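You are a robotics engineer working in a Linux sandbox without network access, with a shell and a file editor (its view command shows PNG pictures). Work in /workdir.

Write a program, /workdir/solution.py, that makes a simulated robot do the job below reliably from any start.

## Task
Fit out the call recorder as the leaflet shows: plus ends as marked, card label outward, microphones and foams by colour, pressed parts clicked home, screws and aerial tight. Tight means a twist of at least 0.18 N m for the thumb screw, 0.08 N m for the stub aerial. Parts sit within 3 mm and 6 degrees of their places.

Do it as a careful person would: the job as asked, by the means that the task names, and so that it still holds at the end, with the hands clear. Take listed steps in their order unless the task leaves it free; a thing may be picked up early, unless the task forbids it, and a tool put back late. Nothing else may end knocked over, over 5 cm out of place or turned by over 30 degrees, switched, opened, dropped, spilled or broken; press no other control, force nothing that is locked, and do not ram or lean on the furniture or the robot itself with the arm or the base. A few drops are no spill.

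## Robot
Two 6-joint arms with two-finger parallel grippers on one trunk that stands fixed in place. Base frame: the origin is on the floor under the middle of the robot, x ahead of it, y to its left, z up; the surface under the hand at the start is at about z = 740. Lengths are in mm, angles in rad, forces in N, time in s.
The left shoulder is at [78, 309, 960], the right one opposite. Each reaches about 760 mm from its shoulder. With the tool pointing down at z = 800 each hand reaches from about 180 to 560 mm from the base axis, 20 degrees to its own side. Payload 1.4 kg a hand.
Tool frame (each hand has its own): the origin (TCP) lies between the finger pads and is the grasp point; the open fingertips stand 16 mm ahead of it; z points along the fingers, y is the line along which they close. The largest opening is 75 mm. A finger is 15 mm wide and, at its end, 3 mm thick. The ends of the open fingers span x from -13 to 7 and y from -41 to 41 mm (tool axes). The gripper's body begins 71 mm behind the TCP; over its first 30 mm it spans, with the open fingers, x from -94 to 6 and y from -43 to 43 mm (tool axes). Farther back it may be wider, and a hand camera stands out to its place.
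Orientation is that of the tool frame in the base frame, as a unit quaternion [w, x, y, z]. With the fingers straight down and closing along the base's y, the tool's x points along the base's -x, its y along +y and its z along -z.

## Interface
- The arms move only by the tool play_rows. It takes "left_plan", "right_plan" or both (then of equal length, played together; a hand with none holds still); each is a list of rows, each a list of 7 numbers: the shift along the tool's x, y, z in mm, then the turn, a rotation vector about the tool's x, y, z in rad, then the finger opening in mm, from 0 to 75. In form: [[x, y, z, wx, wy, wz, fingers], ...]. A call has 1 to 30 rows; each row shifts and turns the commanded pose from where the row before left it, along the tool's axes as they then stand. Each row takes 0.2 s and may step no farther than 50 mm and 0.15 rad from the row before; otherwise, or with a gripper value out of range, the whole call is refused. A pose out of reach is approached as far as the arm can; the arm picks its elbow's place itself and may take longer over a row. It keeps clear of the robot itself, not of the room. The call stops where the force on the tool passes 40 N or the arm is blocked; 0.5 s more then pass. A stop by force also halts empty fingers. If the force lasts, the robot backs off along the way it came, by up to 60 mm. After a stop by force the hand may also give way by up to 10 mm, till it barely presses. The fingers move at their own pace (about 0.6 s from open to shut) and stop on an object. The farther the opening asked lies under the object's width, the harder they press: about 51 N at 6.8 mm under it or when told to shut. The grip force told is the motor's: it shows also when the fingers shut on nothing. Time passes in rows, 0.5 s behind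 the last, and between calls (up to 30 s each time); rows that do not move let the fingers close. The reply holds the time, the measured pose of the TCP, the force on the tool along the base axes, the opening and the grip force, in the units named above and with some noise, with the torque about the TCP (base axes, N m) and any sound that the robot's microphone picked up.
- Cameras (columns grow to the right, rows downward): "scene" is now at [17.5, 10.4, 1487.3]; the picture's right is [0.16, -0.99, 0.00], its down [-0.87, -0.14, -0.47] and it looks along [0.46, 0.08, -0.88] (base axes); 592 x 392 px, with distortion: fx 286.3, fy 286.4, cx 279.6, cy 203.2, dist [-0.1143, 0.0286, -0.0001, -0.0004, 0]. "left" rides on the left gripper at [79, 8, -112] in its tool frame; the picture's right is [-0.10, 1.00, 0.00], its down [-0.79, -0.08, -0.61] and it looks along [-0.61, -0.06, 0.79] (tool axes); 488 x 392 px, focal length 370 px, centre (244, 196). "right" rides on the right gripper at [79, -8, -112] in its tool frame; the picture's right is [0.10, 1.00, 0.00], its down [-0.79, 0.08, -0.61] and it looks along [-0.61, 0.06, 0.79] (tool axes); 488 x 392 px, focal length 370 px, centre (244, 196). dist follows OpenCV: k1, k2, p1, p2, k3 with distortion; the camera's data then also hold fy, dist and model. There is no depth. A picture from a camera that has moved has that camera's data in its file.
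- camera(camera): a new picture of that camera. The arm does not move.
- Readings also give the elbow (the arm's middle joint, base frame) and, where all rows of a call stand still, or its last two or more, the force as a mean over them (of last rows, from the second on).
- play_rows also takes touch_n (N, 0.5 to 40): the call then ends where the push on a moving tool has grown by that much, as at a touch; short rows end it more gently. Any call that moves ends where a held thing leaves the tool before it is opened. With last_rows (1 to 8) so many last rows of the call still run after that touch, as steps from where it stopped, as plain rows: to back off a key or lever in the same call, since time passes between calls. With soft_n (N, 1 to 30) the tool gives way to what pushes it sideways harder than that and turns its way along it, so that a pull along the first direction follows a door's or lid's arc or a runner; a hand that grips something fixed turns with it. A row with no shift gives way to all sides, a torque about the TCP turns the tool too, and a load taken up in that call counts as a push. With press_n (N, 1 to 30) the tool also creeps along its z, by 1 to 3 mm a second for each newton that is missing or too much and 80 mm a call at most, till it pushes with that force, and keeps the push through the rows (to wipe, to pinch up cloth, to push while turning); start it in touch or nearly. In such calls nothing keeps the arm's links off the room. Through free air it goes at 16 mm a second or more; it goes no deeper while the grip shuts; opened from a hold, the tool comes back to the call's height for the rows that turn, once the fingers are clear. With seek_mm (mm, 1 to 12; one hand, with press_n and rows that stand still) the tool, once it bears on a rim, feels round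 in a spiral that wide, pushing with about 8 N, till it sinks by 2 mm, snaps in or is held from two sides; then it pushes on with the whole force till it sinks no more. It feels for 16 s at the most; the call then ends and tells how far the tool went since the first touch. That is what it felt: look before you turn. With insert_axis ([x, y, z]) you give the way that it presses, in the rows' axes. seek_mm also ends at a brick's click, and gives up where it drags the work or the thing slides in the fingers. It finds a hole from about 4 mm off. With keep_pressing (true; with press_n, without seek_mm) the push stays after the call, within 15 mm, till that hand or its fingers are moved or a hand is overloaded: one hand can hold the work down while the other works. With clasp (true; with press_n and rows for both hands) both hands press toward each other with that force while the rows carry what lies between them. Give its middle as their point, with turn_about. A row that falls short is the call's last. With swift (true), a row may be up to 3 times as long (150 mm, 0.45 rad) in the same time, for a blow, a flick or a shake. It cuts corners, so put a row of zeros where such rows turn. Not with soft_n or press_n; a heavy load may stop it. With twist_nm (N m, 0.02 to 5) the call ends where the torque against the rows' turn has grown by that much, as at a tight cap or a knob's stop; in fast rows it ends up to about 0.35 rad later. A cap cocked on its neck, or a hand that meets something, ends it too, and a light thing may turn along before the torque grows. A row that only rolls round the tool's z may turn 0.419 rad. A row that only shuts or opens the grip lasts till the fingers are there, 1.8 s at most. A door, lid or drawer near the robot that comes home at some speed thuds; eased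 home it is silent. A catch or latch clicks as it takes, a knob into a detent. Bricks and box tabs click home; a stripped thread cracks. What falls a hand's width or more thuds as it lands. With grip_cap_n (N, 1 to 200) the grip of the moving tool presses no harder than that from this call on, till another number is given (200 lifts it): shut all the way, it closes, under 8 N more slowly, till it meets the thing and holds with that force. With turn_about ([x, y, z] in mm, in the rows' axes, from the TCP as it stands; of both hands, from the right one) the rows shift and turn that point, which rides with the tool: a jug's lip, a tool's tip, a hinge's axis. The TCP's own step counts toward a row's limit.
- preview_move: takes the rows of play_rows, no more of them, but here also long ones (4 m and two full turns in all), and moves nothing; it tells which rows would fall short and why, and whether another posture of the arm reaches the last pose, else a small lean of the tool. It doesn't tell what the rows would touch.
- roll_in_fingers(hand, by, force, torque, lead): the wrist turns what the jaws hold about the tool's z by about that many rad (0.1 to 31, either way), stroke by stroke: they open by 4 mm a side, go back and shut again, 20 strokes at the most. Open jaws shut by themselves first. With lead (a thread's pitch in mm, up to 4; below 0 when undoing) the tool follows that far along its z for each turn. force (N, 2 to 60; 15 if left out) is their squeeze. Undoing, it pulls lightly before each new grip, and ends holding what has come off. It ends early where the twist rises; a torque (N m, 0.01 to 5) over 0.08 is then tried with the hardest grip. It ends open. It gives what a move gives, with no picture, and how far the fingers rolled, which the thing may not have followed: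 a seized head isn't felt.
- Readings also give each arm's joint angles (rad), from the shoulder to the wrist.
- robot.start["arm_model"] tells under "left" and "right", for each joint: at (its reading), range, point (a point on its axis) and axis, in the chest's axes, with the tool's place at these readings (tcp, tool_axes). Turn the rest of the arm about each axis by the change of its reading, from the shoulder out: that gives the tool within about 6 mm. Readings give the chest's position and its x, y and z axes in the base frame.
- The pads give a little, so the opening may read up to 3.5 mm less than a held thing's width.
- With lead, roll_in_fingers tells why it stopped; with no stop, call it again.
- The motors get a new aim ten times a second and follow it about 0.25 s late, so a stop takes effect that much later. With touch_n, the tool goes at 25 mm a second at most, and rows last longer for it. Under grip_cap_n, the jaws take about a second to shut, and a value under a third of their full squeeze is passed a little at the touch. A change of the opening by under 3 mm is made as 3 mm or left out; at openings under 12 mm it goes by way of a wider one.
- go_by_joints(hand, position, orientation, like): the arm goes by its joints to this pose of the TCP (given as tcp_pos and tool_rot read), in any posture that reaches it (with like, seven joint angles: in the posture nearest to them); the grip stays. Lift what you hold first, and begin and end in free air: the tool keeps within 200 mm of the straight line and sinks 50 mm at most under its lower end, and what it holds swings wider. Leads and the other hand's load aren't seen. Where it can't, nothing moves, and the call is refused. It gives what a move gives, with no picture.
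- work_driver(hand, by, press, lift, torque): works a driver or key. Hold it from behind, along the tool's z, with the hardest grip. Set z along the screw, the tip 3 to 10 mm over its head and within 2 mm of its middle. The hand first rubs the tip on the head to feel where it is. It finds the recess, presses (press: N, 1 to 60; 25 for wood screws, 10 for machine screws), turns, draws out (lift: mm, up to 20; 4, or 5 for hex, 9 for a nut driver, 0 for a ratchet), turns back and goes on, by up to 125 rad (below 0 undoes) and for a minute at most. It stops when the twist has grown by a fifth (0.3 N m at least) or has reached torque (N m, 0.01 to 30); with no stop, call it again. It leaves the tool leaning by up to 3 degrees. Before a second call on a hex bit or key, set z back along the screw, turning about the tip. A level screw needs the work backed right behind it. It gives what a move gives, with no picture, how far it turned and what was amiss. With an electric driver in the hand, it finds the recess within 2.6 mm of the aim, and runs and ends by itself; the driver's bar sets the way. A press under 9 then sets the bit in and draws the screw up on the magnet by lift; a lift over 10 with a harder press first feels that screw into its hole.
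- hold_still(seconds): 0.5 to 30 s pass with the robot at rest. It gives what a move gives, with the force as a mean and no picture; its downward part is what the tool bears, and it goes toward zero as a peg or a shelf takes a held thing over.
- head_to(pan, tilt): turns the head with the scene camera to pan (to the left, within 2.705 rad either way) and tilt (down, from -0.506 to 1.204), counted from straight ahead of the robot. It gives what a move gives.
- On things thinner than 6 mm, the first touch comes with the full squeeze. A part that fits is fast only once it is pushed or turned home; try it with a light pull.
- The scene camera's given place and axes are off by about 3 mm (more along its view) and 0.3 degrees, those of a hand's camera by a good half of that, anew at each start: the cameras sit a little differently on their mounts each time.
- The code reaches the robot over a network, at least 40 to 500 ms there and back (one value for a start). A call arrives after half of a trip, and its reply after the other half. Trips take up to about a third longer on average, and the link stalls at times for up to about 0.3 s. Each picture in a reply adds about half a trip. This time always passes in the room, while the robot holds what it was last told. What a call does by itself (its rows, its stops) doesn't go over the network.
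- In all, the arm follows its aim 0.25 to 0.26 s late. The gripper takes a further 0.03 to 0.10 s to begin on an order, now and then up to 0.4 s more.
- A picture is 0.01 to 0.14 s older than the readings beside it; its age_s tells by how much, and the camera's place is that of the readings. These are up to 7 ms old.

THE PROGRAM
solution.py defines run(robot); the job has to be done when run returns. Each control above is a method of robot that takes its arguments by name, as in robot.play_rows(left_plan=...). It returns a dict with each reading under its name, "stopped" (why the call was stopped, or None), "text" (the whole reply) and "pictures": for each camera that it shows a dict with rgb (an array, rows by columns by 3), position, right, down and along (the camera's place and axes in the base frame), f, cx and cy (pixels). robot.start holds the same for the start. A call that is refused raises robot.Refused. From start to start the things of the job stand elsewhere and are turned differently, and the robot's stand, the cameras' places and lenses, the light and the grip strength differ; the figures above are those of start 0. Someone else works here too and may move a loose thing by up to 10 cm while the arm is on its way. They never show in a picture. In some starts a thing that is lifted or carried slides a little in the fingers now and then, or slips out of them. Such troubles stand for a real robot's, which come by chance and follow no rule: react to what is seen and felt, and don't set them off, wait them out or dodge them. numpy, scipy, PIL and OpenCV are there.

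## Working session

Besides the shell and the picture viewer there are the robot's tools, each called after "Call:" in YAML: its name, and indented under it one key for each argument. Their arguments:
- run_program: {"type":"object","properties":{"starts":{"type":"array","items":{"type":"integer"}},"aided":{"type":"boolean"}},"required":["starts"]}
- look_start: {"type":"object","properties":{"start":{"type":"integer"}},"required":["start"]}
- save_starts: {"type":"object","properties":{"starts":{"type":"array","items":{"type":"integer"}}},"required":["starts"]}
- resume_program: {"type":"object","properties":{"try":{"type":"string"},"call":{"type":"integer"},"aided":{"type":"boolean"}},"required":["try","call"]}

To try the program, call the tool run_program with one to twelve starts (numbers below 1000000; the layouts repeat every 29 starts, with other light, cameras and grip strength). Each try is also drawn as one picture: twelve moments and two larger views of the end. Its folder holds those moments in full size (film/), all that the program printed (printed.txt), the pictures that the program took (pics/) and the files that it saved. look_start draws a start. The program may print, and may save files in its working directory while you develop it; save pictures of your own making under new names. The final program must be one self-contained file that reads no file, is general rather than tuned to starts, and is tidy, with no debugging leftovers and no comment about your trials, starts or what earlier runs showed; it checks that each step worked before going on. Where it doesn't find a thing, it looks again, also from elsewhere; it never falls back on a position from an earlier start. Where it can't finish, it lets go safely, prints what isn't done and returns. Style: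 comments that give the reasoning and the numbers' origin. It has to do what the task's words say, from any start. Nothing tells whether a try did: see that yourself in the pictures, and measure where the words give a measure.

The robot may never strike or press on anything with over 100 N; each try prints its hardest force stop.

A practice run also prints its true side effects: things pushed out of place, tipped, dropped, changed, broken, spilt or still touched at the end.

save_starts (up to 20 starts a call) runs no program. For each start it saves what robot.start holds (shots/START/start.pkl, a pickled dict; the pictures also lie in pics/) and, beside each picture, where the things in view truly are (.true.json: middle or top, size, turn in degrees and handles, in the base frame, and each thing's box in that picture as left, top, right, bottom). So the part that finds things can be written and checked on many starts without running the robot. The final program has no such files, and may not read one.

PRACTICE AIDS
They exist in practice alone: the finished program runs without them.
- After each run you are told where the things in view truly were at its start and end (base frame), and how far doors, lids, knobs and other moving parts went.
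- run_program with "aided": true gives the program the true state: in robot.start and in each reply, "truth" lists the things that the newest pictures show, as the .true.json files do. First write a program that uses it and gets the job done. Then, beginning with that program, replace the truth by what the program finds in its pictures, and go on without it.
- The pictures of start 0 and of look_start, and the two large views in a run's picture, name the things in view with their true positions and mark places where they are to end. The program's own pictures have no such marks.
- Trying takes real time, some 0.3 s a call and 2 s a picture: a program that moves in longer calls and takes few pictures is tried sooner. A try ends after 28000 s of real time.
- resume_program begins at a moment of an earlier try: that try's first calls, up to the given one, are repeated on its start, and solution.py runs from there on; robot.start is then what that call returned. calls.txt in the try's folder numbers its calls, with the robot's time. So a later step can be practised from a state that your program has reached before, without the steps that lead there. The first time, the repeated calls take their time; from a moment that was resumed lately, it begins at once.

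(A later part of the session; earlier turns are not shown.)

```bash
cd /workdir && cat dev/p7_hands.py
```

```text
from p6_plan import *

# ---------------------------------------------------------------- handling
GRASP = np.array([0, 0, 12.0])      # the point between the pads that is aimed


class Trouble(Exception):
    """A step did not come off; the robot looks again and tries anew."""


class Hands:
    """Looking for things, taking them and putting them down."""

    def __init__(self, robot):
        self.robot = robot
        self.world = World(robot)
        self.planner = Planner(self.world)
        self.glances = []       # (point, direction) of the looks taken so far
        self.trying = None      # (body, tool's pose) while a hand goes for something
        self.grips = {}         # the grip in which each arm last took something
        for arm in self.world.arms:
            arm.resync()

    # ------------------------------------------------------------ moving
    def park(self, arm):
        """Out to the side, where the head's camera sees past the arm; a full hand stays over the table."""
        place = (330, 480 * arm.side, 900) if self.world.held(arm) else (130, 560 * arm.side, 1010)
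        q = angles(inv(arm.stand) @ shift(place) @ turn(arm.side * np.arctan2(abs(place[1]) - 300, place[0] - 60) * Z) @ DOWN)
        if np.abs(arm.q - q)[:3].max() > 0.1:
            self.travel(arm, q, rest=0)

    def go(self, arm, path, rest=2):
        if path is None:
            raise Trouble("there is no way for the arm")
        if not arm.follow(path, rest):
            raise Trouble(arm.reply["stopped"])

    def travel(self, arm, goal, rest=2):
        """Goes through free air. One arm works at a time."""
        if goal is None:
            raise Trouble("it is out of reach")
        self.go(arm, next(filter(None, (self.planner.route(arm, goal, room) for room in (25, 10, 3))), None), rest)
        if rest > 1 and np.abs(arm.q - goal).max() > 0.05:
            log("astray", arm.q - goal)
            if not self.world.held(arm):
                arm.resync()
            self.go(arm, [goal], rest)

    def glide(self, arm, T, step=10.0, rest=2):
        self.go(arm, arm.line(T, step), rest)

    def hover(self, stance, body):
        """Brings the open hand over a stance and makes sure that the body is still there."""
        arm, self.trying = stance.arm, (body, stance.tool)
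        self.park(self.world.other(arm))
        arm.resync()
        arm.grip = 75
        self.travel(arm, arm.solve(stance.raised(HOVER), 0.03))
        if not self.look(arm, body)[0] and not body.sure:
            view = self.world.look(arm)
            self.world.realign(view, [body])
            body.sure = bool(self.world.sight(view, body, 4))
            log("realigned", body.sure, arm.error[12:], view)
        if not body.sure:
            raise Trouble(f"the {body.name} is not where it was")

    def rise(self, arm, height=HOVER):
        """Draws the hand straight up, as far as the arm can, and away from the trunk."""
        stance = Stance(arm, None, arm.pose, 0, 0)
        stance.up += X * (8 - self.planner.leeway(arm, arm.q, PALM, 8)) / 20
        self.go(arm, arm.line(stance.raised(height), 7) or arm.line(stance.raised(height / 2), 7)
                or [arm.q - (0, height / 450, 0, 0, 0, 0)], 0)

    def recover(self):
        """After any trouble: notes what has failed or fallen, and raises the hands clear."""
        self.planner.failed += [self.trying] if self.trying else []
        self.trying = None
        for arm in self.world.arms:
            arm.take(self.robot.hold_still(seconds=0.5))
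            body = self.world.held(arm)
            if body and not self.gripping(arm, body):
                self.world.lose(body)
                body = None
            arm.load, arm.bias = Z * (body.kind.weight if body else 0), np.zeros(6)
            if not body and arm.grip < arm.width:
                arm.set_grip(min(arm.width + 10, 75), grip_cap_n=200)
            if arm.pose[2, 3] < TABLE + 130:
                self.rise(arm)

    # ----------------------------------------------------------- looking
    def survey(self):
        """Searches the whole table with the head's camera for the things that are missing."""
        world = self.world
        for arm in world.arms:
            self.park(arm)
        self.robot.head_to(pan=0.0, tilt=HEAD_TILT)
        view = world.look(world.head)
        for body in world.known([world.leaflet]):
            if body.kind.big:
                world.sight(view, body, enough=0.4)
        world.search(view, [b for b in world.things if not b.known and b.kind.big])
        if all(b.known and not b.sure for b in (world.board, world.block)):
            world.tell_planks(view)
        world.search(view, [b for b in world.things if not (b.known or b.kind.big or b is world.card)])
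        log("survey", view)
        if world.card.unseen is None and world.board.known:
            # The card is too small for this camera, but its holder is at one end of the board.
            clues = Clues(view, world.items(), 1)
            maps, near = clues.maps(CARD), np.c_[square(5) * 3, np.zeros(25)]
            world.board.local = max((world.board.pose @ turn(a * Z) for a in FLIPS), key=lambda T: clues.weigh(
                CARD, maps, T, apply(T @ HOLDER, CARD.middle) + near)[0].max())
            world.card.put(world.board.pose @ HOLDER, np.r_[1, 1, 0.5, 0.02, 0.02, 0.02], world.board)
        for body in world.things:
            if body.unseen is None:
                body.unseen = np.ones(len(world.spots), bool)

    def face(self, point, arms, distance, along=np.zeros(3)):
        """Takes a picture of a point with one of these arms: from a new side
        each time, and steeply or else `along` a line. Returns the view, or None."""
        world, options = self.world, []
        for arm in arms:
            ray = arm.mount[:3, :3] @ unit((0, -0.18, 1))       # the fingers hide the picture's lower half
            radial = turn(np.arctan2(*(point - arm.foot[:3, 3])[1::-1]) * Z)
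            obstacles = self.planner.obstacles(arm=arm if world.held(world.other(arm)) else None)
            for tilt, spin in itertools.product((-0.35, 0, 0.3, 0.6), both(0, 0.9, 1.7)):
                R = radial @ turn(-tilt * Y) @ turn(spin * Z) @ DOWN
                way = apply(R, ray)
                q = arm.solve(shift(point - apply(R, arm.mount[:3, 3]) - distance * way) @ R, 0.15)
                if q is not None and obstacles.clearance(arm.balls(q, self.planner.riders(arm)), far=50) > distance / 8.5:
                    stale = sum(max(0.7 - norm(way - w), 0) for p, w in self.glances if norm(p - point) < 60)
                    cost = 2 * way[2] + 2 * stale - 8 * abs(way @ along) + 0.15 * norm(q - arm.q)
                    options.append((cost, len(options), arm, q, way))
        if not options:
            return None
        _, _, arm, q, way = min(options)
        self.glances.append((point, way))
        if not world.held(world.other(arm)):
            self.park(world.other(arm))
        if not world.held(arm):
            arm.grip = 75
        self.travel(arm, q)
        return world.look(arm)

    def inspect(self, point):
        """Measures and searches all round a point; with the hand that holds something, if one does."""
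        world = self.world
        view = self.face(point, [a for a in world.arms if world.held(a)] or world.arms, 340)
        if view:
            world.review(view)
            log("inspect", view.carrier.name, point, "doubt:", [b.name for b in world.things if not b.sure], view)

    def locate(self):
        """Makes sure of all things: first where each is thought to be, then where
        it was last, then by the head's camera, and at last all over the table."""
        world, looks, surveys = self.world, {}, 0
        for _ in range(80):
            doubtful = [b for b in world.things if not b.sure and b is not world.leaflet]
            body = next((b for b in doubtful if b.known), None) or next((b for b in doubtful if b.unseen.any()), None)
            if body is None:
                return
            looks[body] = looks.get(body, 0) + 1
            if body.known and looks[body] % 4 == 0:
                world.lose(body)
            elif body.known or (looks[body] == 1 and norm(body.centre) > 100):
                self.inspect(np.r_[body.centre[:2], np.clip(body.centre[2], TABLE, TABLE + 50)])
            elif surveys < 2:
                surveys += 1
                self.survey()
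            elif body.kind.big:
                body.unseen[:] = False      # a hand's camera is too near to find it
            else:
                left = np.flatnonzero(body.unseen)
                k = left[np.linalg.norm(world.spots[left] - body.centre, axis=1).argmin()]
                body.unseen[k] = False
                self.inspect(world.spots[k])

    def look(self, arm, *bodies, slid=4.0, guesses=()):
        """Takes a picture, and measures the large things and `bodies` in it. A body that
        should show well and doesn't is in doubt. Returns which of them were found."""
        world = self.world
        view = world.look(arm)
        shares, found = world.shares(view), {}
        for body in world.known([world.leaflet]):
            if body in bodies:
                found[body] = world.sight(view, body, slid if shares[body] > 0.1 and not body.fitted else 0, guesses=guesses)
                body.sure &= bool(found[body] or body.fitted or body.parent is arm or shares[body] < 0.3)
            elif body.kind.big and shares[body] > 0.05:
                world.sight(view, body, enough=0.45)
        log("look", arm.name, [(b.name, round(found.get(b, -1), 2), round(shares.get(b, -1), 2)) for b in bodies], view)
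        return [bool(found.get(b)) for b in bodies]

    # ------------------------------------------------------------ taking
    def follow_up(self, body, stance):
        """The stance like this one, now that the body's pose is known better."""
        swivels = (0, -0.25, 0.25, -0.5, 0.5) if stance.swivel else (0,)
        stances = self.planner.stances(stance.arm, body, body.pose, stance.grip, self.planner.obstacles([body]),
                                       swivels=swivels, strict=False)
        if not stances:
            raise Trouble("there is no room for the hand")
        return min(stances, key=lambda s: s.cost + 4 * norm(gap(s.tool, stance.tool)[3:]))

    def approach(self, body, stance):
        """Brings the open fingers round a body, looking twice on the way."""
        arm = stance.arm
        self.hover(stance, body)
        stance = self.follow_up(body, stance)
        arm.grip = stance.opening
        if norm(gap(arm.pose, stance.raised(HOVER)) * (1, 1, 1, 60, 60, 60)) > 12:
            self.travel(arm, arm.solve(stance.raised(HOVER), 0.03), rest=1)
        # The hand trails its command by up to 7 mm, so it is trimmed before it has less room than that.
        hand, obstacles = hand_balls(stance.opening), self.planner.obstacles()
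        top = max([h + 7 for h in (14, 21, 28, 35) if obstacles.clearance(moved(stance.raised(h), hand), table=False) < 7] + [14])
        self.glide(arm, stance.raised(max(top, 25)))
        self.look(arm, body)
        body.sure = True
        stance = self.follow_up(body, stance)
        if top < 25:
            arm.trim(GRASP, stance.raised(25), (3.5, 6, 0.06, 0.06), 3)
        for height in np.linspace(top, 0, 1 + int(np.ceil(top / 15))):
            if height < max(top, 25):
                self.glide(arm, stance.raised(max(height, 1)), 4)
            miss = arm.trim(GRASP, stance.raised(height), (1.8, 3, 0.04, 0.04) if height else (1.5, 1.5, 0.04, 0.04))
            # Once the fingers are down on both sides, the pads will make up for a miss across them.
            off = gap(stance.tool @ shift(GRASP), arm.pose @ shift(GRASP))
            if miss > 2.5 and (height or norm(off[:3] / (4, 7, 3.5)) > 1 or norm(off[3:]) > 0.12):
                log("at grip", height, gap(stance.tool, arm.pose))
                raise Trouble(f"the fingers did not get round the {body.name}")
        log("at grip", top, gap(stance.tool, arm.pose))
        return stance

    def gripping(self, arm, body):
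        """Whether the hand still holds a body. The light grip on a foam doesn't show in the motor's force."""
        if body.kind.soft:
            return "left the tool" not in arm.heard or self.look(arm, body)[0]
        return arm.reply[arm.name + "_grip_force"] > 5 and arm.width > 0.4

    def shut(self, body, stance, force=200):
        """Grips a body, and checks its width; the pads give by up to 3.5 mm."""
        arm, width = stance.arm, stance.grip.width
        if body.kind.soft:
            self.pinch(arm, width)
        else:
            arm.set_grip(0, grip_cap_n=force)
        arm.heard = ""
        log("shut", arm.width, arm.reply[arm.name + "_grip_force"])
        if not (self.gripping(arm, body) and -5 < arm.width - width < 2.5):
            body.sure = False
            raise Trouble(f"the fingers shut to {arm.width:.1f} mm on the {body.name}")

    def pinch(self, arm, width):
        """Dents a foam by about 1.7 mm, which carries it; at 3 mm its bore no longer takes the microphone.
        The fingers overshoot by up to 1.5 mm and make no small steps, so they are set anew till it is right."""
        order = width - 1
        for _ in range(12):
            for opening in (order + 4.5, order, order):
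                arm.grip = opening
                arm.play([arm.aim] * 2)
            miss = arm.width - width + 1.7
            log(" pinch", order, arm.width)
            if abs(miss) < 0.5:
                break
            order -= 0.5 * miss

    def take(self, body, stance):
        """Shuts the fingers that stand round a body."""
        arm = stance.arm
        self.shut(body, stance)
        local = inv(arm.pose) @ body.pose
        if not body.kind.big:
            # The pads have turned and centred it between them.
            due = inv(stance.grip.pose)
            axis = due[:3, 2] if abs(due[1, 2]) > 0.9 else local[:3, 2] * (1, 0, 1)
            pivot = apply(stance.grip.pose, (-1, 0, 9)) * Z
            local = frame(due[:3, 0], axis, apply(local, pivot) * (1, 0, 1)) @ shift(-pivot)
        body.put(arm.pose @ local, (1.2, 0.5, 1, 0.01, 0.025, 0.015), arm)
        self.grips[arm], self.trying = stance.grip, None

    def lift(self, body, stance):
        """Takes a body up from where it rests. The pads set flat things straight; at round ones it looks."""
        stance = self.approach(body, stance)
        arm, rest = stance.arm, body.pose
        lay = inv(arm.pose) @ rest
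        self.take(body, stance)
        arm.load, arm.load_at = Z * body.kind.weight, apply(body.local, body.kind.middle)
        self.glide(arm, stance.raised(HOVER), 6)
        log("lifted", gap(stance.raised(HOVER), arm.pose))
        if not body.kind.turns:
            # A short thing may be jammed askew as it lay, and a foam may have stayed behind.
            self.look(arm, body, guesses=[arm.pose @ lay] + [rest] * body.kind.soft)
            log("in hand", gap(inv(stance.grip.pose), body.local), errs(self.world, [body]))
            if norm(body.centre - apply(rest, body.kind.middle)) < HOVER / 3:
                body.put(body.pose, (3, 3, 3, 0.1, 0.1, 0))
                body.sure = False
                raise Trouble(f"the {body.name} did not come along")

    def placing(self, arm, goals):
        """The best stance to put the held body at one of the goals, as it now lies in the hand."""
        body = self.world.held(arm)
        grip, obstacles = Grip(inv(body.local), self.grips[arm].width), self.planner.obstacles([body])
        stances = [s for goal in goals for s in self.planner.stances(arm, body, goal, grip, obstacles, True, strict=False)]
        return min(stances, key=lambda s: s.cost, default=None)

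    def relax(self, arm):
        """Takes the lead for a load or a push off the joints, so that the hand doesn't jump when it opens."""
        arm.load = np.zeros(3)
        arm.step([], np.zeros(0))

    def let_go(self, arm, opening, parent=None):
        """Opens, draws back and looks how the body has come to rest."""
        body = self.world.held(arm)
        self.relax(arm)
        pose = body.pose
        arm.set_grip(opening)
        body.put(pose, np.zeros(6), parent)
        self.world.belief.loosen(body.slot, self.world.freedom(body) * 2 + (0, 0, 1.5, 0.01, 0.01, 0))
        self.draw_back(arm, body)

    def draw_back(self, arm, body):
        self.trying = None
        self.rise(arm)
        arm.grip = 75
        arm.play([arm.aim] * 3)
        body.sure = self.look(arm, *[b for b in (body.parent, body) if b])[-1]

    def set_down(self, arm, goal):
        """Puts the held body on the table."""
        body, stance = self.world.held(arm), self.placing(arm, [goal])
        if stance is None:
            raise Trouble(f"the {body.name} can't be put there")
        there = stance.tool @ body.local
        self.travel(arm, arm.solve(stance.raised(HOVER), 0.03))
        self.look(arm, body)
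        stance.tool = there @ inv(body.local)
        self.glide(arm, stance.raised(10), 8, 1)
        self.glide(arm, stance.raised(-1), 3)
        log("down", gap(stance.tool, arm.pose), arm.reply[arm.name + "_force"])
        high = apply(body.pose, body.kind.mesh.points)[:, 2].min() - apply(there, body.kind.mesh.points)[:, 2].min()
        if high > 1:
            arm.dip(apply(body.local, body.kind.middle), high + 1)
        self.let_go(arm, stance.opening)

    def drag(self, body):
        """Draws a body that no grip can take over the table, with the shut fingertips."""
        plan = self.planner.rake(body)
        if plan:
            self.hover(plan[0], body)
            plan = self.planner.rake(body)
        if plan is None:
            raise Trouble(f"the {body.name} is out of reach")
        stance, way = plan
        arm, before = stance.arm, body.centre
        log("drag", body.name, arm.name, stance.cost, way, stance.tool[:3, 2], stance.tool[:3, 0], apply(stance.tool, FINGERTIP) - before, truth_line(body))
        self.park(self.world.other(arm))
        arm.grip = 0
        self.travel(arm, arm.solve(stance.raised(HOVER)))
        self.glide(arm, stance.raised(8), 8)
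        arm.trim(FINGERTIP, stance.raised(8), (2, 3, 0.05, 0.05), 4)
        self.glide(arm, stance.tool, 4, 0)
        # The soft wrist needs a lead both for the push and for the pull, which is about half of push and weight.
        push = min(2 + 2 * body.kind.weight, 8)
        path, arm.load_at = arm.line(shift(way) @ stance.tool, 4), FINGERTIP
        for arm.load, part in ((-Z * push / 2, [arm.q]), (-Z * push, [arm.q]), (unit(way) * (push + body.kind.weight) / 2 - Z * push, path)):
            self.go(arm, part, 1)
            log(" dragging", apply(arm.pose, FINGERTIP) - before, arm.reply[arm.name + "_force"])
        self.relax(arm)
        body.put(shift(way * 0.7) @ body.pose, self.world.freedom(body) * norm(way) / 4)
        self.draw_back(arm, body)
        log("dragged", body.sure, body.centre - before, truth_line(body))
        body.sure = False       # it may have rolled on, or stayed behind
```

```bash
cd /workdir && cat dev/p5_world.py; cat tmp/t14.py
```

```text
from p4_arm import *

# ------------------------------------------------------------------- world
HEAD_TILT = 1.03        # with it the head's camera sees the table from edge to edge
RESTING = np.array([1, 1, 0.02, 0.001, 0.001, 0.012])       # scatter of a thing on a level top, for each mm sideways
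TUMBLE = np.array([0, 0, 3, 0.15, 0.15, 0.1])               # and what is added where it may be caught aslant


class World:
    """What the robot believes of the room, and how it looks at it."""

    def __init__(self, robot):
        self.robot, self.belief = robot, Belief()
        self.arms = [Arm(robot, self.belief, name) for name in ("left", "right")]
        self.head = Body(self.belief, "head")
        self.told_head = camera_pose(robot.start["pictures"]["scene"])
        self.head.put(self.told_head, np.repeat([3.5, 0.005], 3))
        self.table = self.spots = None      # two opposite corners, and points all over it
        self.gains = {}
        self.things = []
        # They are looked for in this order: large and plain things first.
        self.case, self.lid = self.add("case", CASE), self.add("lid", LID)
        self.board, self.block = self.add("board", BOARD), self.add("block", BLOCK)
        self.leaflet = self.add("leaflet", LEAFLET)
        self.foams = {c: self.add(c + " foam", kind) for c, kind in FOAMS.items()}
        self.microphones = {c: self.add(c + " microphone", kind) for c, kind in MICROPHONES.items()}
        self.cells = [self.add(f"cell {k + 1}", CELL) for k in range(4)]
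        self.aerial = self.add("aerial", AERIAL)
        self.screws = [self.add(f"screw {k + 1}", SCREW) for k in range(2)]
        self.card, self.drier = self.add("card", CARD), self.add("drier", DRIER)
        for arm in self.arms:
            self.measure_mount(arm, robot.start["pictures"][arm.name])

    def add(self, name, kind):
        self.things.append(Body(self.belief, name, kind))
        return self.things[-1]

    def known(self, but=()):
        return [b for b in self.things if b.known and b not in but]

    def items(self, but=()):
        return [b.item for b in self.known(but)]

    def other(self, arm):
        return self.arms[arm is self.arms[0]]

    def held(self, arm):
        return next((b for b in self.things if b.parent is arm), None)

    def inside(self, points):
        """How far points lie inside the table's edge."""
        return np.minimum(points[..., :2] - self.table[0], self.table[1] - points[..., :2]).min(-1)

    def ground(self, points, but=()):
        """The height of the top that lies under each point."""
        points = np.atleast_2d(points)
        z = np.full(len(points), TABLE)
        for b in self.known(but):
            for pose, half, _ in b.kind.solids if b.kind.big and b is not self.leaflet else ():
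                if half[0] > 100 and half[1] > 15:
                    T = b.pose @ pose
                    over = (np.abs(apply(inv(T), points)[:, :2]) < half[:2]).all(1)
                    z[over] = np.maximum(z[over], T[2, 3] + half[2])
        return z

    # ---------------------------------------------------------- pictures
    def measure_mount(self, arm, picture):
        """Finds the camera's place on the hand from the fingers' outlines. It
        differs from the mean by about 1 mm, 2 mm along the view, and 2 mrad."""
        rgb = picture["rgb"].astype(np.float32)
        rgb *= PAINTS[MAT] / np.percentile(rgb.reshape(-1, 3), 70, axis=0).astype(np.float32)
        view = View(rgb, picture["f"], (picture["cx"] - 0.5, picture["cy"] - 0.5), MOUNT[arm.name])
        items = hand_meshes(arm.side, arm.width)
        prior, x = np.diag(np.array([1, 1, 2.2, 0.0025, 0.0025, 0.0025]) ** -2.0), np.zeros(6)
        for reach, blur in ((12, 6), (8, 3), (6, 2), (4, 1.4), (3, 1), (3, 0.8)):
            view.pose, H, g = MOUNT[arm.name] @ nudge(x), prior.copy(), prior @ x
            for k in (0, 1):
                outline, local = Outline(view, items, k, most=300), inv(view.pose) @ items[k][1]
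                outline.search(reach)
                now = outline.offsets(local)
                miss, weight = outline.match(now, blur)
                weight *= (np.linalg.norm(outline.step, axis=1) > 50) / (1 + blur ** 2)
                J = np.array([(outline.offsets(inv(nudge(d)) @ local) - now) / d.sum() for d in STEPS]).T
                H, g = H + J.T @ (J * weight[:, None]), g + J.T @ (weight * miss)
            x -= np.linalg.solve(H, g)
        arm.mount = MOUNT[arm.name] @ nudge(x)

    def look(self, carrier):
        """A new picture from an arm or the head, taken at rest."""
        if carrier is self.head:
            return self.view(carrier, self.robot.camera(camera="scene")["pictures"]["scene"])
        for _ in range(3):      # the joints creep on for about a second
            before, picture = carrier.told, self.robot.camera(camera=carrier.name)["pictures"][carrier.name]
            carrier.take(self.robot.hold_still(seconds=0.5))
            log("still?", gap(before, carrier.told) * (1, 1, 1, 1e3, 1e3, 1e3))  # DEV
            if norm(gap(before, carrier.told)[:3]) < 0.5:
                break
        return self.view(carrier, picture)

    def view(self, carrier, picture):
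        rgb, f = picture["rgb"].astype(np.float32), picture["f"]
        centre = np.array([picture["cx"], picture["cy"]]) - 0.5
        blind = np.zeros(rgb.shape[:2], np.uint8)
        if picture.get("dist") is not None:
            K = np.array([[f, 0, centre[0]], [0, picture["fy"], centre[1]], [0, 0, 1]])
            centre = centre + 30        # room for the corners, which the lens draws in
            maps = cv2.initUndistortRectifyMap(K, np.array(picture["dist"], float), None, np.array(
                [[f, 0, centre[0]], [0, f, centre[1]], [0, 0, 1]]), (rgb.shape[1] + 60, rgb.shape[0] + 60), cv2.CV_32FC1)
            rgb = np.maximum(cv2.remap(rgb, *maps, cv2.INTER_CUBIC, borderMode=cv2.BORDER_REPLICATE), 0)
            blind = cv2.remap(blind, *maps, cv2.INTER_NEAREST, borderValue=1)
        if carrier is self.head:
            told = camera_pose(picture)
            self.head.local, self.told_head = self.head.local @ inv(self.told_head) @ told, told
        view = View(rgb, f, centre, None)
        view.carrier, view.blind = carrier, blind
        self.aim_view(view)
        for arm in self.arms:
            if arm is carrier:
                view.robot = [(mesh, inv(arm.mount) @ pose) for mesh, pose in hand_meshes(arm.side, arm.width)]
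            else:
                balls = moved(inv(view.pose), arm.balls(arm.q, hand_balls(arm.width)))
                for ball in balls[balls[:, 2] > 40]:
                    u, v = np.clip(view.pixels(ball[:3]), -9999, 9999).astype(int)
                    cv2.circle(blind, (int(u), int(v)), int((1.25 * ball[3] + 8) * f / ball[2]) + 1, 1, -1)
        self.balance(view)
        return view

    def aim_view(self, view):
        view.pose = self.head.pose if view.carrier is self.head else view.carrier.pose @ view.carrier.mount

    def balance(self, view):
        """Scales the colours so that the bare table looks like MAT, and marks where the table is."""
        h, w = view.blind.shape
        spots = view.at_height(np.stack(np.meshgrid(np.arange(w), np.arange(h)), -1), TABLE)[..., :2]
        if self.table is None:
            bare = (np.abs(spots - (500, 0)) < (230, 520)).all(-1)      # within the arms' reach there is table
        else:
            bare = view.table = self.inside(spots) > 12
        bare = bare & (view.blind == 0) & (Drawing(view, self.items()).owner == -1)
        if bare.sum() > 8000 or view.carrier not in self.gains:
            values = view.raw[bare if bare.sum() > 500 else view.blind == 0]
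            level = values.sum(1)
            low, high = np.percentile(level, (40, 85))          # shadows and strays are left out
            self.gains[view.carrier] = PAINTS[MAT] / np.median(values[(level >= low) & (level <= high)], 0)
        view.develop(self.gains[view.carrier])
        if self.table is None:
            like = (misfit(cv2.blur(view.rgb, (3, 3)), MAT) < 0.8) & (view.blind == 0)
            like &= (np.abs(spots - (550, 0)) < (420, 720)).all(-1)
            like = cv2.morphologyEx(like.astype(np.uint8), cv2.MORPH_OPEN, np.ones((7, 7), np.uint8))
            _, labels, stats, _ = cv2.connectedComponentsWithStats(like)
            self.table = np.percentile(spots[labels == 1 + stats[1:, 4].argmax()], (0.1, 99.9), axis=0)
            self.table[1, 0] = 970      # glare can whiten the far part, which is out of reach anyway
            spots = np.mgrid[150:850:50, -700:701:50, TABLE:TABLE + 1].reshape(3, -1).T
            self.spots = spots[self.inside(spots) > 10]
            self.spots[:, 2] += 15
            self.balance(view)

    # ----------------------------------------------------------- measuring
    def doubt(self, view, body):
        """How the filter's errors move a body against a camera, and the covariance
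        of that motion with what one look may be off by: some tenths of a pixel
        in an outline mislead most along the line of sight."""
        centre = body.centre
        A = body.motion(centre) - view.carrier.motion(centre)
        ray = centre - view.pose[:3, 3]
        pixel_size = norm(ray) / view.f
        noise = np.diag(np.repeat([0.3 * pixel_size, (0.35 if body.kind.big else 0.7) * pixel_size / body.kind.size], 3) ** 2)
        noise[:3, :3] += np.outer(ray, ray) * ((0.6 if body.kind.big else 0.7) * pixel_size / body.kind.size) ** 2
        return A, A @ self.belief.cov @ A.T + noise

    def sight(self, view, body, moved_by=0.0, enough=0.42, guesses=()):
        """Measures a body in a view. If it may have slid, by `moved_by` mm, it may also have tilted, lie end for end
        or be at one of the poses `guesses`. Returns the share of its outline that was found, or 0 if that wasn't enough."""
        self.aim_view(view)
        group = [body] + [b for b in self.known() if b.rides(body)]
        others, cov, slid = self.items(group), self.belief.cov, self.freedom(body) * moved_by
        # Each account is a pose, its further scatter, and how much better it has to fit than the first.
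        twins = [body.pose @ body.kind.twin] if moved_by and body.kind.twin is not None and (abs(body.pose[2, 2]) < 0.9 or body.kind.soft) else []
        if moved_by and body.kind is SCREW and body.parent is None:
            twins = self.rests(view, body)
        accounts = [(body.pose, 0 * slid, 0.0)]
        if moved_by:
            accounts += [(T, slid, 0.06) for T in [*twins, *guesses, body.pose]]
            accounts += [(T, slid + TUMBLE, 0.1) for T in [body.pose, *guesses[:1]] if not body.kind.turns]
        if moved_by and body is self.case:
            accounts += [(body.pose @ shift(x * X), slid, 0.1) for x in (-25, 25)]       # its clips repeat along it
        if body.kind.soft or body.kind in (BLOCK, BOARD) or (body is self.case and self.lid.parent is body):
            enough *= 0.7       # foam, wood and green on green have faint edges
        best = -np.inf, 0.0, cov, body.local, None
        for k, (pose, spread, handicap) in enumerate(accounts):
            self.belief.cov, body.local = cov.copy(), inv(body.base) @ pose
            self.belief.loosen(body.slot, spread)
            A, S = self.doubt(view, body)
            found = fit(view, [b.item for b in group], others, body.centre, S)
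            if found and found[1] >= enough:
                x, support, H, count = found
                # Even a wrong outline finds some edges by chance; a long one that fits tells the more.
                merit = support - 0.004 * x @ np.linalg.solve(S, x)
                evidence = count * (merit - handicap - 0.7 * enough)
                if evidence > best[0]:
                    best = evidence, merit, self.belief.cov, body.local, (A, S, x, np.linalg.inv(np.linalg.inv(S) + H))
            if best[1] > (0.6 if body.kind.big else 0.68) and k >= len(twins):
                break
        _, merit, self.belief.cov, body.local, measured = best
        if measured:
            self.belief.update(*measured)
            self.aim_view(view)
        return max(merit, 0.01) if measured else 0.0

    def realign(self, view, but):
        """A stretched arm can stray ten times as far as usual. Whether it has, the other things in its view tell."""
        shares = self.shares(view)
        self.belief.loosen(view.carrier.astray, 10 * STRAY)
        for body in sorted(self.known([self.leaflet, *but]), key=lambda b: -shares[b]):
            if shares[body] > (0.1 if body.kind.big else 0.5) and body.parent is not view.carrier:
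                self.sight(view, body, enough=0.5)

    def rests(self, view, screw):
        """A screw's head looks much the same from all sides and its steel shaft hardly shows, so
        every way of resting is tried about the head. Returns the three that fit a view best."""
        head, others, found = apply(screw.pose, SCREW_HEAD), self.items([screw]), []
        uv, ground = view.project(head), self.ground(head, [screw])[0]
        for tilt, height in SCREW.rests[:3 if ground < TABLE + 25 else 4]:      # the last is in a hole
            for yaw in np.arange(16) * np.pi / 8 if 0 < tilt < 3 else [0]:
                T = turn(yaw * Z) @ turn(tilt * Y) @ shift(-SCREW_HEAD)
                z = ground + height - apply(T, SCREW.middle)[2]
                outline = Outline(view, [(SCREW.mesh, shift(view.at_height(uv, z)) @ T)] + others, 0, 8)
                for score, d in outline.slide(12, 1) if outline.count >= 12 else ():
                    found.append((np.sqrt(outline.count) * (score - 0.2), shift(view.at_height(uv + d, z)) @ T))
        return [T for _, T in sorted(found, key=lambda f: -f[0])[:3]]

    def shares(self, view):
        """How much of each known thing a view should show, 0 to 1; nothing of small things far off."""
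        self.aim_view(view)
        things, owner, out = self.known(), Drawing(view, self.items()).owner, {}
        for body in things:
            local = apply(inv(view.pose) @ body.pose, body.kind.dots[0])
            uv = view.pixels(local)
            own = [k for k, b in enumerate(things) if b is body or b.rides(body)]
            out[body] = np.mean(((uv > 2) & (uv < view.size - 3)).all(1) & (local[:, 2] < (700 if body.kind.big else 480))
                                & (local[:, 2] > 40) & np.isin(pixel(owner, uv), own) & (pixel(view.blind, uv) == 0))
        return out

    def review(self, view):
        """Measures all that a hand's view should show, and searches it for what is missing."""
        shares = self.shares(view)
        for body in self.known([self.leaflet]):
            if shares[body] > (0.25 if body.kind.big else 0.55) and not (body.fitted and not body.kind.big):
                if self.sight(view, body, 3 if body.sure else 6):
                    body.sure = True
                elif shares[body] > (0.6 if body.kind.big else 0.7) and not (body.fitted or isinstance(body.parent, Arm)):
                    if not body.sure:
                        self.lose(body)
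                    body.sure = False
        for body, rivals in self.search(view, [b for b in self.things if not b.known and not b.kind.big]).items():
            if self.shares(view)[body] > 0.55:
                body.known = body.sure = bool(self.sight(view, body, 3, guesses=rivals + ([body.perch.pose] if body.perch else [])))
        local = apply(inv(view.pose), self.spots)
        uv, drawing = view.pixels(local), Drawing(view, self.items())
        seen = (((uv > 25) & (uv < view.size - 25)).all(1) & (local[:, 2] > 0) & (local[:, 2] < 480)
                & (pixel(drawing.near, uv) * (local[:, 2] - 25) < 1) & (pixel(view.blind, uv) == 0))
        for body in self.things:
            body.unseen = (body.unseen | body.sure) & (~seen | body.known)

    def lose(self, body):
        """A thing isn't where it was thought to be; it may be anywhere."""
        log("lost", body.name)
        body.local, body.parent = body.pose, None
        body.known = body.sure = False

    def freedom(self, body):
        """How a body may shift and turn, in its parent's axes, for each mm that it slides."""
        if isinstance(body.parent, Arm):        # flat pads hold it in their plane, where it slides mostly downward
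            x, _, z = np.maximum(np.abs(body.base[2, :3]), 0.4)
            return np.array([x, 0, z, 0, 0.005, 0] if body is self.card else [x, 0.05, z, 0.003, 0.03, 0.01])
        if body is self.leaflet:
            return np.array([2, 2, 0.5, 0.001, 0.004, 0.01])        # its stand isn't known exactly
        if body.kind.big:
            return RESTING * (1, 1, 1, 0.1, 0.1, 0.6)
        return np.array([1, 1, 0.15, 0.01, 0.01, 0.035])

    # ----------------------------------------------------------- searching
    def candidates(self, clues, body):
        """The likeliest ways for a body to rest in a view: [(score, mean, pose), ...]."""
        view, kind = clues.view, body.kind
        maps = clues.maps(kind)
        radius = kind.size * view.f / max(view.pose[2, 3] - TABLE, 60) * 0.85
        heat = cv2.GaussianBlur(np.maximum(maps[0].max(0), 0), (0, 0), 0.3 * radius)
        v, u = np.nonzero((heat >= cv2.dilate(heat, np.ones((5, 5), np.uint8))) & (heat > 0.04))
        seeds = np.c_[u, v][np.argsort(-heat[v, u])]
        seeds = seeds[:5 if kind.big else 16]
        spread = square(9) * 0.65 * radius
        uv, seed = (seeds[:, None] + spread).reshape(-1, 2), np.repeat(np.arange(len(seeds)), len(spread))
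        levels = [TABLE] if kind.big else np.unique(np.r_[TABLE, self.ground(view.at_height(uv, TABLE + 25), [body]).round(1)])
        found = {}
        for r, (tilt, height) in enumerate(kind.rests if len(uv) else ()):
            centres = np.vstack([view.at_height(uv, z + height) for z in levels])
            z = centres[:, 2] - height
            fits = kind.big | (np.abs(self.ground(centres, [body]) - z) < 0.2)
            if height < kind.length / 2 - 1 and not tilt:
                fits &= z > TABLE + 25          # sunk into a hole, which only the block and the case have
            centres, owner = centres[fits], np.tile(seed, len(levels))[fits]
            if body is self.leaflet:
                yaws = [0.0]                    # it faces the robot
            else:
                yaws = np.arange(0, 2 * np.pi / max(kind.turns, 1), np.pi / 8) if tilt or kind.turns else [0.0]
            for yaw in yaws if len(centres) else ():
                total = clues.weigh(kind, maps, turn(yaw * Z) @ turn(tilt * Y), centres, 2)[0]
                for s in np.unique(owner):
                    k = np.where(owner == s, total, -np.inf).argmax()
                    key = (s, r, len(yaws) > 1 and int(yaw / np.pi * 2 + 0.01))
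                    if key not in found or total[k] > found[key][0]:
                        found[key] = total[k], centres[k], yaw, tilt
        out = []
        for _, centre, yaw, tilt in sorted(found.values(), key=lambda f: -f[0])[:8]:
            for step in (1, 0.6, 0.35, 0.2, 0.1):
                centres = centre + np.c_[square(5) * kind.size * 0.2 * step, np.zeros(25)]
                tries = [(clues.weigh(kind, maps, turn(a * Z) @ turn(tilt * Y), centres), a)
                         for a in (yaw + step * np.array([0, -0.25, 0.25]) if tilt or kind.turns else [yaw])]
                (total, mean, _), yaw = max(tries, key=lambda t: t[0][0].max())
                centre = centres[total.argmax()]
            # Where it is a close call, a thing that can stand is taken to stand.
            out.append((total.max() * (1 if tilt else 1.1), mean[total.argmax()], shift(centre) @ turn(yaw * Z) @ turn(tilt * Y) @ shift(-kind.middle)))
        return sorted(out, key=lambda c: -c[0])

    def search(self, view, bodies):
        """Looks for unknown bodies anywhere in a view. Parts resemble each other, so whichever explains
        most takes its place first. Returns those found, each with other ways in which it may rest there."""
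        if not bodies:
            return {}
        self.aim_view(view)
        clues, found = Clues(view, self.items(), 1 if view.carrier is self.head else 4), {}
        queue = [[np.inf, None, b] for b in bodies]
        while queue:
            # Large things come first and in their order, as the others lie on and behind them.
            _, poses, body = queue[0] if queue[0][2].kind.big else max(queue, key=lambda e: e[0])
            if poses is None:
                scores, means, poses = zip(*(self.candidates(clues, body) or [(0, 0, None)]))
                for e in queue:
                    if e[2].kind is body.kind:
                        e[:2] = scores[0], poses
                if means[0] < (0.5 if body.kind.big else 0.12):
                    queue = [e for e in queue if e[2].kind is not body.kind]
                continue
            queue = [[score, None, b] for score, _, b in queue if b is not body]
            self.anchor(view, body, poses[0])
            if body.kind.big:
                self.sight(view, body, enough=0.25)
            if body is self.lid:
                self.read_lid(view)
            clues.explain(self.items(), view.window(body.kind.mesh, body.pose, 6))
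            found[body] = [T for T in poses if norm(apply(T, body.kind.middle) - body.centre) < body.kind.size
                           and T[:3, 2] @ body.pose[:3, 2] < 0.97][:4]
        return found

    def read_lid(self, view):
        """Only its lettering tells the lid's sides apart. The bold line is on its -y side."""
        ink = []
        for y in (-34, 34):
            strip = apply(inv(view.pose) @ self.lid.pose, np.c_[square(40) * (70, 16) + (0, y), np.full(1600, 23)])
            grey = pixel(view.rgb.sum(-1), view.pixels(strip))
            ink.append(np.maximum(grey - np.median(grey), 0).mean())
        log("ink", ink)  # DEV
        if ink[1] > ink[0]:
            self.lid.local = self.lid.local @ turn(np.pi * Z)

    def tell_planks(self, view):
        """The board and the block look much alike, so each is also tried in the other's place."""
        pair, cov = (self.board, self.block), np.diag(np.square(10 * self.freedom(self.board)))

        def support(body, pose):
            found = fit(view, [(body.kind.mesh, pose)], self.items(pair), apply(pose, body.kind.middle), cov)
            return found[1] if found else 0

        poses = [b.pose for b in pair]
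        if sum(map(support, pair, poses[::-1])) > sum(map(support, pair, poses)):
            for body, pose in zip(pair, poses[::-1]):
                self.anchor(view, body, pose)
                self.sight(view, body, 8, enough=0.25)

    def anchor(self, view, body, pose):
        """Puts a body where a view shows it; sideways it shares that camera's errors."""
        body.put(pose, np.zeros(6))
        A = view.carrier.motion(body.centre) * np.array([1, 1, 0, 0, 0, 1])[:, None]
        cov = self.belief.cov
        cov[body.slot] = A @ cov
        cov[:, body.slot] = cov @ A.T
        self.belief.loosen(body.slot, self.freedom(body) * (2 + 0.005 * norm(body.centre - view.pose[:3, 3])))
import sys; sys.path.insert(0,'/workdir/dev')
from hx import *
for st in sys.argv[1:]:
  h=load(st);w=h.world;pl=h.planner
  part=w.microphones['red'];ym=w.microphones['yellow'];rf=w.foams['red'];yf=w.foams['yellow'];B=w.block
  loc=apply(inv(B.pose),part.centre);print(st,'mic on block',loc,B.pose[:3,:3].T@part.pose[:3,2],[apply(inv(B.pose),b.centre) for b in (ym,rf,yf)])
  n=-np.sign(loc[1])*B.pose[:3,1]
  for gone in ([],[ym]):
    for x in gone: x.known=False
    old={b:b.local for b in (B,ym,rf,yf)}
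    for d in (0,10,20,30,40):
        for b in old: b.local=shift(n*d)@old[b]
        a=pl.takes(part);b=pl.takes(part,strict=False)
        print('  ',[x.name for x in gone],d,len(a),len(b),[(round(s.cost,1),s.tool[:3,2].round(2),s.grip.width) for s in sorted(a.values(),key=lambda s:s.cost)[:1]])
    for b in old: b.local=old[b]
    pl.ways_out=lambda *a:[n*30,apply(turn(.4*Z),n*30),apply(turn(-.4*Z),n*30)]
    r=pl.rake(B);print('   rake',r and (round(r[0].cost,1),r[1].round(),r[0].tool[:3,2],r[0].tool[:3,0],apply(inv(B.pose)@r[0].tool,FINGERTIP)))
```

```bash
cd /workdir && grep -n "BLOCK\|BOARD\|SOCKETS\|class Kind" -A1 dev/p2_models.py | head -90; grep -n "class Body" -A62 dev/p4_arm.py; cat dev/drv_full.py dev/drv_x.py
```

```text
18:SOCKETS = {"red": (-85, 60.3), "yellow": (85, 60.3)}
19-HOLDER = shift(-78, -35, 8.6)       # where the card stands on the board
--
33:class Kind:
34-    """A sort of thing: how it looks, the room it takes and how it can rest.
--
72:    for s, colour, boss, socket in zip((-1, 1), (RED, YELLOW), BOSSES, SOCKETS.values()):
73-        m.box((s * 92.15, s * 112.2), (-30.1, -11.9), (FLOOR, RIM + 0.3), GREEN)
--
161:BLOCK = make_plank(120, 60.2, 30)
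162-# The board has sixteen pegs and, at x = -78, the card's holder.
163:BOARD = make_plank(110, 65, 8.6, [((-93, -63), (-40, -30), (8.6, 21))] + [
164-    ((x - 3, x + 3), (y - 2, y + 2), (8.6, 13)) for x in (-23, 14, 51, 88) for y in (-46.7, -23.3, 23.3, 46.7)])
170:class Body:
171-    """A thing or the head's camera. It lies at `local` on its parent: the
172-    base (None), another thing or a hand."""
173-
174-    def __init__(self, belief, name, kind=None):
175-        self.belief, self.name, self.kind = belief, name, kind
176-        self.parent, self.local = None, np.eye(4)
177-        self.known = self.sure = self.fitted = False        # sure: a hand's camera has seen it there
178-        self.unseen = None      # which spots of the table are still to be searched for it
179-        self.perch = None       # a place where it may turn up, though it can't rest on any top there
180-        belief.add(self, np.zeros(6))
181-
182-    @property
183-    def base(self):
184-        return np.eye(4) if self.parent is None else self.parent.pose
185-
186-    @property
187-    def pose(self):
188-        return self.base @ self.local
189-
190-    @property
191-    def centre(self):
192-        return apply(self.pose, self.kind.middle if self.kind else np.zeros(3))
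193-
194-    @property
195-    def item(self):
196-        pinched = self.kind.soft and isinstance(self.parent, Arm)
197-        return dented(self.kind.mesh, self.parent.width) if pinched else self.kind.mesh, self.pose
198-
199-    def rides(self, other):
200-        return self.parent is other or (isinstance(self.parent, Body) and self.parent.rides(other))
201-
202-    def put(self, pose, spread, parent=None):
203-        """Sets the pose, with its scatter in the parent's axes."""
204-        self.parent, self.known = parent, True
205-        self.local = inv(self.base) @ pose
206-        self.belief.reset(self.slot, spread)
207-
208-    def motion(self, point):
209-        """How each error of the filter moves a point of this body."""
210-        A = np.zeros((6, len(self.belief.cov))) if self.parent is None else self.parent.motion(point)
211-        A[:, self.slot] = lever(self.base, self.centre, point)
212-        return A
213-
214-    def correct(self, x):
215-        self.local = about(apply(self.local, self.kind.middle if self.kind else np.zeros(3)), x) @ self.local
216-
217-
218-class Arm:
219-    """One arm. All poses are true ones: the readings' errors (an offset on each
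220-    joint, a misplaced foot and a stray rest at the tool) are measured by eye."""
221-
222-    def __init__(self, robot, belief, name):
223-        self.robot, self.belief, self.name = robot, belief, name
224-        self.side = 1 if name == "left" else -1
225-        self.stand = shift(60, 300 * self.side, 960)
226-        # The errors' means and scatter were measured. The wrist errs most, by some degrees;
227-        # but with the arm straight ahead the fingertips lie within some mm of their reading.
228-        self.error, self.q = np.zeros(18), angles(shift(300, 0, -80) @ DOWN)
229-        belief.add(self, np.r_[0.012, 0.01, 0.012, 0.06, 0.04, 0.05, 16, 5, 4, 0.004, 0.008, 0.003, STRAY])
230-        self.correct(0.015 * (np.eye(18)[1] - np.eye(18)[10]))
231-        A = self.motion(self.pose[:3, 3])[:3]
232-        S = A @ belief.cov @ A.T
import sys; sys.path.insert(0,'/workdir/dev')
from hx import *
def run(robot):
    h=attach(robot,Job);G["most"]=12;G["cap"]=1700
    try: h.work()
    except Capped: print('capped')
    summary(h)
import sys; sys.path.insert(0,'/workdir/dev')
from hx import *
BASE=list(GRIPS[FOAMS['red']])
VAR=[(33,0),(33,1),(27,1),(30,2)]
if not hasattr(Job,'_x'):
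    Job._x=1
    seat0,fit0,adv0,holds0,fetch0=Job.seat,Job.fit,Job.advance,Place.holds,Job.fetch
    def seat(s,arm,place):
        part=s.world.held(arm);early=VAR[G['k']%4][1]
        if not(part.kind.soft and early): return seat0(s,arm,place)
        stance=s.placing(arm,place.goals());place.misses+=1
        if stance is None: place.misses+=3;raise Trouble('bad')
        aim=Aim(stance,part,place);s.line_up(aim);aside=s.feel(aim,4.5)
        log('stage 0',truth_line(part),aim.over)
        if early==1: s.relax(arm);arm.set_grip(35);arm.play([arm.aim]*2)
        else: s.relax(arm);arm.set_grip(33.5);s.glide(arm,aim.tool(place.loose+2,aside),3)
        part.local=inv(arm.pose)@shift(0,0,place.loose)@place.pose
        return stance
    def fit(s,arm,place):
        part=s.world.held(arm)
        try: fit0(s,arm,place)
        finally:
            if part.kind.soft: log('RESULT',VAR[G['k']%4],part.sure,np.array(place.miss(part)),truth_line(part));G['k']+=1
    def fetch(s,parts,place):
        GRIPS[FOAMS['red']]=grips((0,0,VAR[G['k']%4][0]),31.8,(0,-15,15),(6,))+[Grip(g.pose,g.width,2,g.fits) for g in BASE]
        return fetch0(s,parts,place)
    def advance(s,p):
        return True if p.name not in('red microphone','red foam') else adv0(s,p)
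    Place.holds=lambda s,p:holds0(s,p) and not(s.kind.soft and G['k']<8)
    Job.seat,Job.fit,Job.advance,Job.fetch=seat,fit,advance,fetch
def run(robot):
    h=attach(robot,Job);G["most"]=8;G["cap"]=800;G['tr']=0;G['k']=0
    try: h.work()
    except Capped: print('capped')
    summary(h)
```

```bash
cd /workdir && ls runs/034_start89 runs/034_start89/film | head -40; cat dev/hx.py; cat dev/ed.py; cat tmp/f.sh
```

```text
runs/034_start89:
calls.txt
film
film.png
log.txt
ov
pics
printed.txt
solution.py
state

runs/034_start89/film:
00_0s.png
01_59s.png
02_137s.png
03_225s.png
04_350s.png
05_541s.png
06_829s.png
07_1022s.png
08_1257s.png
09_1547s.png
10_2113s.png
11_2367s.png
"""dev harness: logging, overlays, recording, state for resuming"""
import pickle,sys,os,time,traceback,io
import p8_job,p2_models,p6_plan
from p8_job import *
from tw import draw,truth_of,NAMES
np.set_printoptions(precision=2,suppress=True,linewidth=220)
class Capped(Exception): pass
class Rec:
    def __init__(s,robot): s.r=robot;s.start=robot.start;s.Refused=robot.Refused;s.n=0;s.t=robot.start.get('t',0);s.truth=robot.start.get('truth');s.last=''
    def __getattr__(s,name):
        def f(**k):
            s.n+=1;s.last=name
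            if s.n>G.get('cap',2400): raise Capped()
            out=getattr(s.r,name)(**k);s.t=out.get('t',s.t)
            if out.get('truth'): s.truth=out['truth']
            for line in out.get('text','').split('\n'):
                if any(w in line.lower() for w in('sound','heard','click','thud','stopped','crack','out of reach')) and 'stopped: None' not in line: log('   >>',line[:200])
            return out
        return f
G={}
def log(*a):
    R=G['R'];a=list(a)
    for k,x in enumerate(a):
        if isinstance(x,View):
            os.makedirs('ov',exist_ok=True);name=f'ov/{R.n:04d}.jpg';a[k]=name
            cv2.imwrite(name,draw(G['w'],x,2)[:,:,::-1],[cv2.IMWRITE_JPEG_QUALITY,80])
            w=G['w'];pickle.dump(dict(raw=cv2.imencode('.png',np.clip(x.raw,0,255).astype(np.uint8))[1],gain=w.gains[x.carrier],f=x.f,centre=x.centre,pose=x.pose,cam=x.carrier.name,widths=[m.width for m in w.arms],mounts=[m.mount for m in w.arms],things={b.name:b.pose for b in w.known()},truth=R.truth),open(name[:-3]+'pkl','wb'))
        elif isinstance(x,(float,np.floating)): a[k]=round(float(x),2)
    print(f'[{R.n} {R.t:.0f}]',*a,file=G['f'],flush=True)
KINDS=[CASE,LID,LEAFLET,CARD,BLOCK,BOARD,CELL,DRIER,SCREW,AERIAL,*MICROPHONES.values(),*FOAMS.values()]
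class P(pickle.Pickler):
    def persistent_id(s,o):
        if isinstance(o,Rec): return 'R'
        if isinstance(o,Kind): return KINDS.index(o)
class U(pickle.Unpickler):
    def persistent_load(s,i): return G['R'] if i=='R' else KINDS[i]
def dump(job):
    os.makedirs('state',exist_ok=True)
    P(open(f"state/{G['R'].n:04d}.pkl",'wb')).dump(job)
def trouble(*a):
    log('!!',*a);G['tr']=G.get('tr',0)+1
    if G['tr']>G.get('most',99): raise Capped()
def patch():
    for m in list(sys.modules.values()):
        if getattr(m,'__name__','').startswith('p') and getattr(m,'__file__','') and '/workdir/dev' in m.__file__ and hasattr(m,'log'):
            m.log=log;m.errs=errs;m.truth_line=truth_line;m.print=trouble
    if not hasattr(Job,'_advance'):
        Job._advance=Job.advance;Job.advance=lambda s,p:(dump(s),log('advance',p.name),s._advance(p))[2]
def attach(robot,cls,state=None):
    R=G['R']=Rec(robot);G['f']=open('log.txt','w');patch()
    h=U(open(state,'rb')).load() if state else cls(R)
    G['w']=h.world;return h
def load(state):
    G['R']=Rec.__new__(Rec);G['R'].__dict__.update(n=0,t=0,truth=None);h=U(open(state,'rb')).load();G['w']=h.world;return h
def errs(w,bodies=None):
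    T=G['R'].truth or []
    return ' '.join(f"{b.name}:{(b.centre-t['centre']).round(1)}" for b in bodies or w.known() for t in [truth_of(b,T)] if t)
def truth_line(b):
    t=truth_of(b,G['R'].truth or [])
    return t and f"{t['centre']} yaw {t['yaw']} tilt {t['tilt']}"
def summary(h):
    print('t',round(G['R'].t),'calls',G['R'].n,'undone',[p.name for p in h.places if p.part is None])
"""dev: tiny edit helper"""
class F:
    def __init__(s,name): s.n='/workdir/dev/'+name;s.s=open(s.n).read()
    def rep(s,a,b):
        assert s.s.count(a)==1,(s.s.count(a),a)
        s.s=s.s.replace(a,b);return s
    def cut(s,a,b,new):
        i=s.s.index(a);j=s.s.index(b,i);s.s=s.s[:i]+new+s.s[j:];return s
    def save(s): open(s.n,'w').write(s.s)
f(){ grep -v "trim \|     move\|still?" /workdir/runs/$1/log.txt | sed 's/np.float64//g' | awk -F'[][ ]' -v a=$2 -v b=$3 '$2>=a && $2<=b' | cut -c1-${4:-200}; }
g(){ grep "!!\|relay\|case to\|thud\|crack\|drag \|=====\|check .* False False\|check .* False True" /workdir/runs/$1/log.txt | sed 's/np.float64//g; s/  */ /g' | awk -F'[][ ]' -v a=${2:-0} -v b=${3:-9999} '$2>=a && $2<=b' | cut -c1-${4:-125}; }
```

```bash
cd /workdir && time python tmp/t14.py runs/034_start89/state/1392.pkl runs/034_start115/state/0948.pkl
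```

```text
runs/034_start89/state/1392.pkl mic on block [ 79.45 -73.91  10.08] [-0.98 -0.16 -0.07] [array([ 29.76, -30.02,  50.73]), array([89.91, 33.14, 49.91]), array([29.83, 33.1 , 49.83])]
   [] 0 0 0 []
   [] 10 0 1 []
   [] 20 0 17 []
   [] 30 4 27 [(np.float64(4.5), array([ 0.27,  0.01, -0.96]), 20.2)]
   [] 40 4 29 [(np.float64(4.5), array([ 0.27,  0.01, -0.96]), 20.2)]
   rake (np.float64(-1.4), array([-39.,  15.,  -0.]), array([ 0.37, -0.12, -0.92]), array([ 0.3 ,  0.95, -0.  ]), array([  0.  , -69.91,  20.1 ]))
   ['yellow microphone'] 0 0 0 []
   ['yellow microphone'] 10 0 6 []
   ['yellow microphone'] 20 2 22 [(np.float64(4.5), array([ 0.27,  0.01, -0.96]), 20.2)]
   ['yellow microphone'] 30 4 27 [(np.float64(4.5), array([ 0.27,  0.01, -0.96]), 20.2)]
   ['yellow microphone'] 40 4 29 [(np.float64(4.5), array([ 0.27,  0.01, -0.96]), 20.2)]
   rake (np.float64(-1.4), array([-39.,  15.,  -0.]), array([ 0.37, -0.12, -0.92]), array([ 0.3 ,  0.95, -0.  ]), array([  0.  , -69.91,  20.1 ]))
runs/034_start115/state/0948.pkl mic on block [ 75.83 -78.64  10.02] [-1.    0.02 -0.05] [array([ 29.84, -30.18,  50.63]), array([90.04, 32.97, 50.1 ]), array([30.21, 32.99, 49.96])]
   [] 0 0 0 []
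   [] 10 1 26 [(np.float64(5.8), array([ 0.26,  0.04, -0.96]), 15.6)]
   [] 20 9 34 [(np.float64(3.9), array([ 0.17,  0.59, -0.79]), 20.2)]
   [] 30 10 40 [(np.float64(3.6), array([ 0.01,  0.47, -0.89]), 20.2)]
   [] 40 17 43 [(np.float64(2.5), array([ 0.02,  0.61, -0.79]), 20.2)]
   rake (np.float64(-2.0), array([-42.,   0.,  -0.]), array([-0., -0., -1.]), array([ 0.06,  1.  , -0.  ]), array([ -0.  , -69.91,   4.04]))
   ['yellow microphone'] 0 0 1 []
   ['yellow microphone'] 10 2 27 [(np.float64(5.6), array([ 0.13,  0.45, -0.89]), 15.6)]
   ['yellow microphone'] 20 10 34 [(np.float64(3.9), array([ 0.17,  0.59, -0.79]), 20.2)]
   ['yellow microphone'] 30 12 40 [(np.float64(3.6), array([ 0.01,  0.47, -0.89]), 20.2)]
   ['yellow microphone'] 40 17 43 [(np.float64(2.5), array([ 0.02,  0.61, -0.79]), 20.2)]
   rake (np.float64(-2.0), array([-42.,   0.,  -0.]), array([-0., -0., -1.]), array([ 0.06,  1.  , -0.  ]), array([ -0.  , -69.91,   4.04]))
real	1m1.317s
user	1m0.545s
sys	0m0.670s
```

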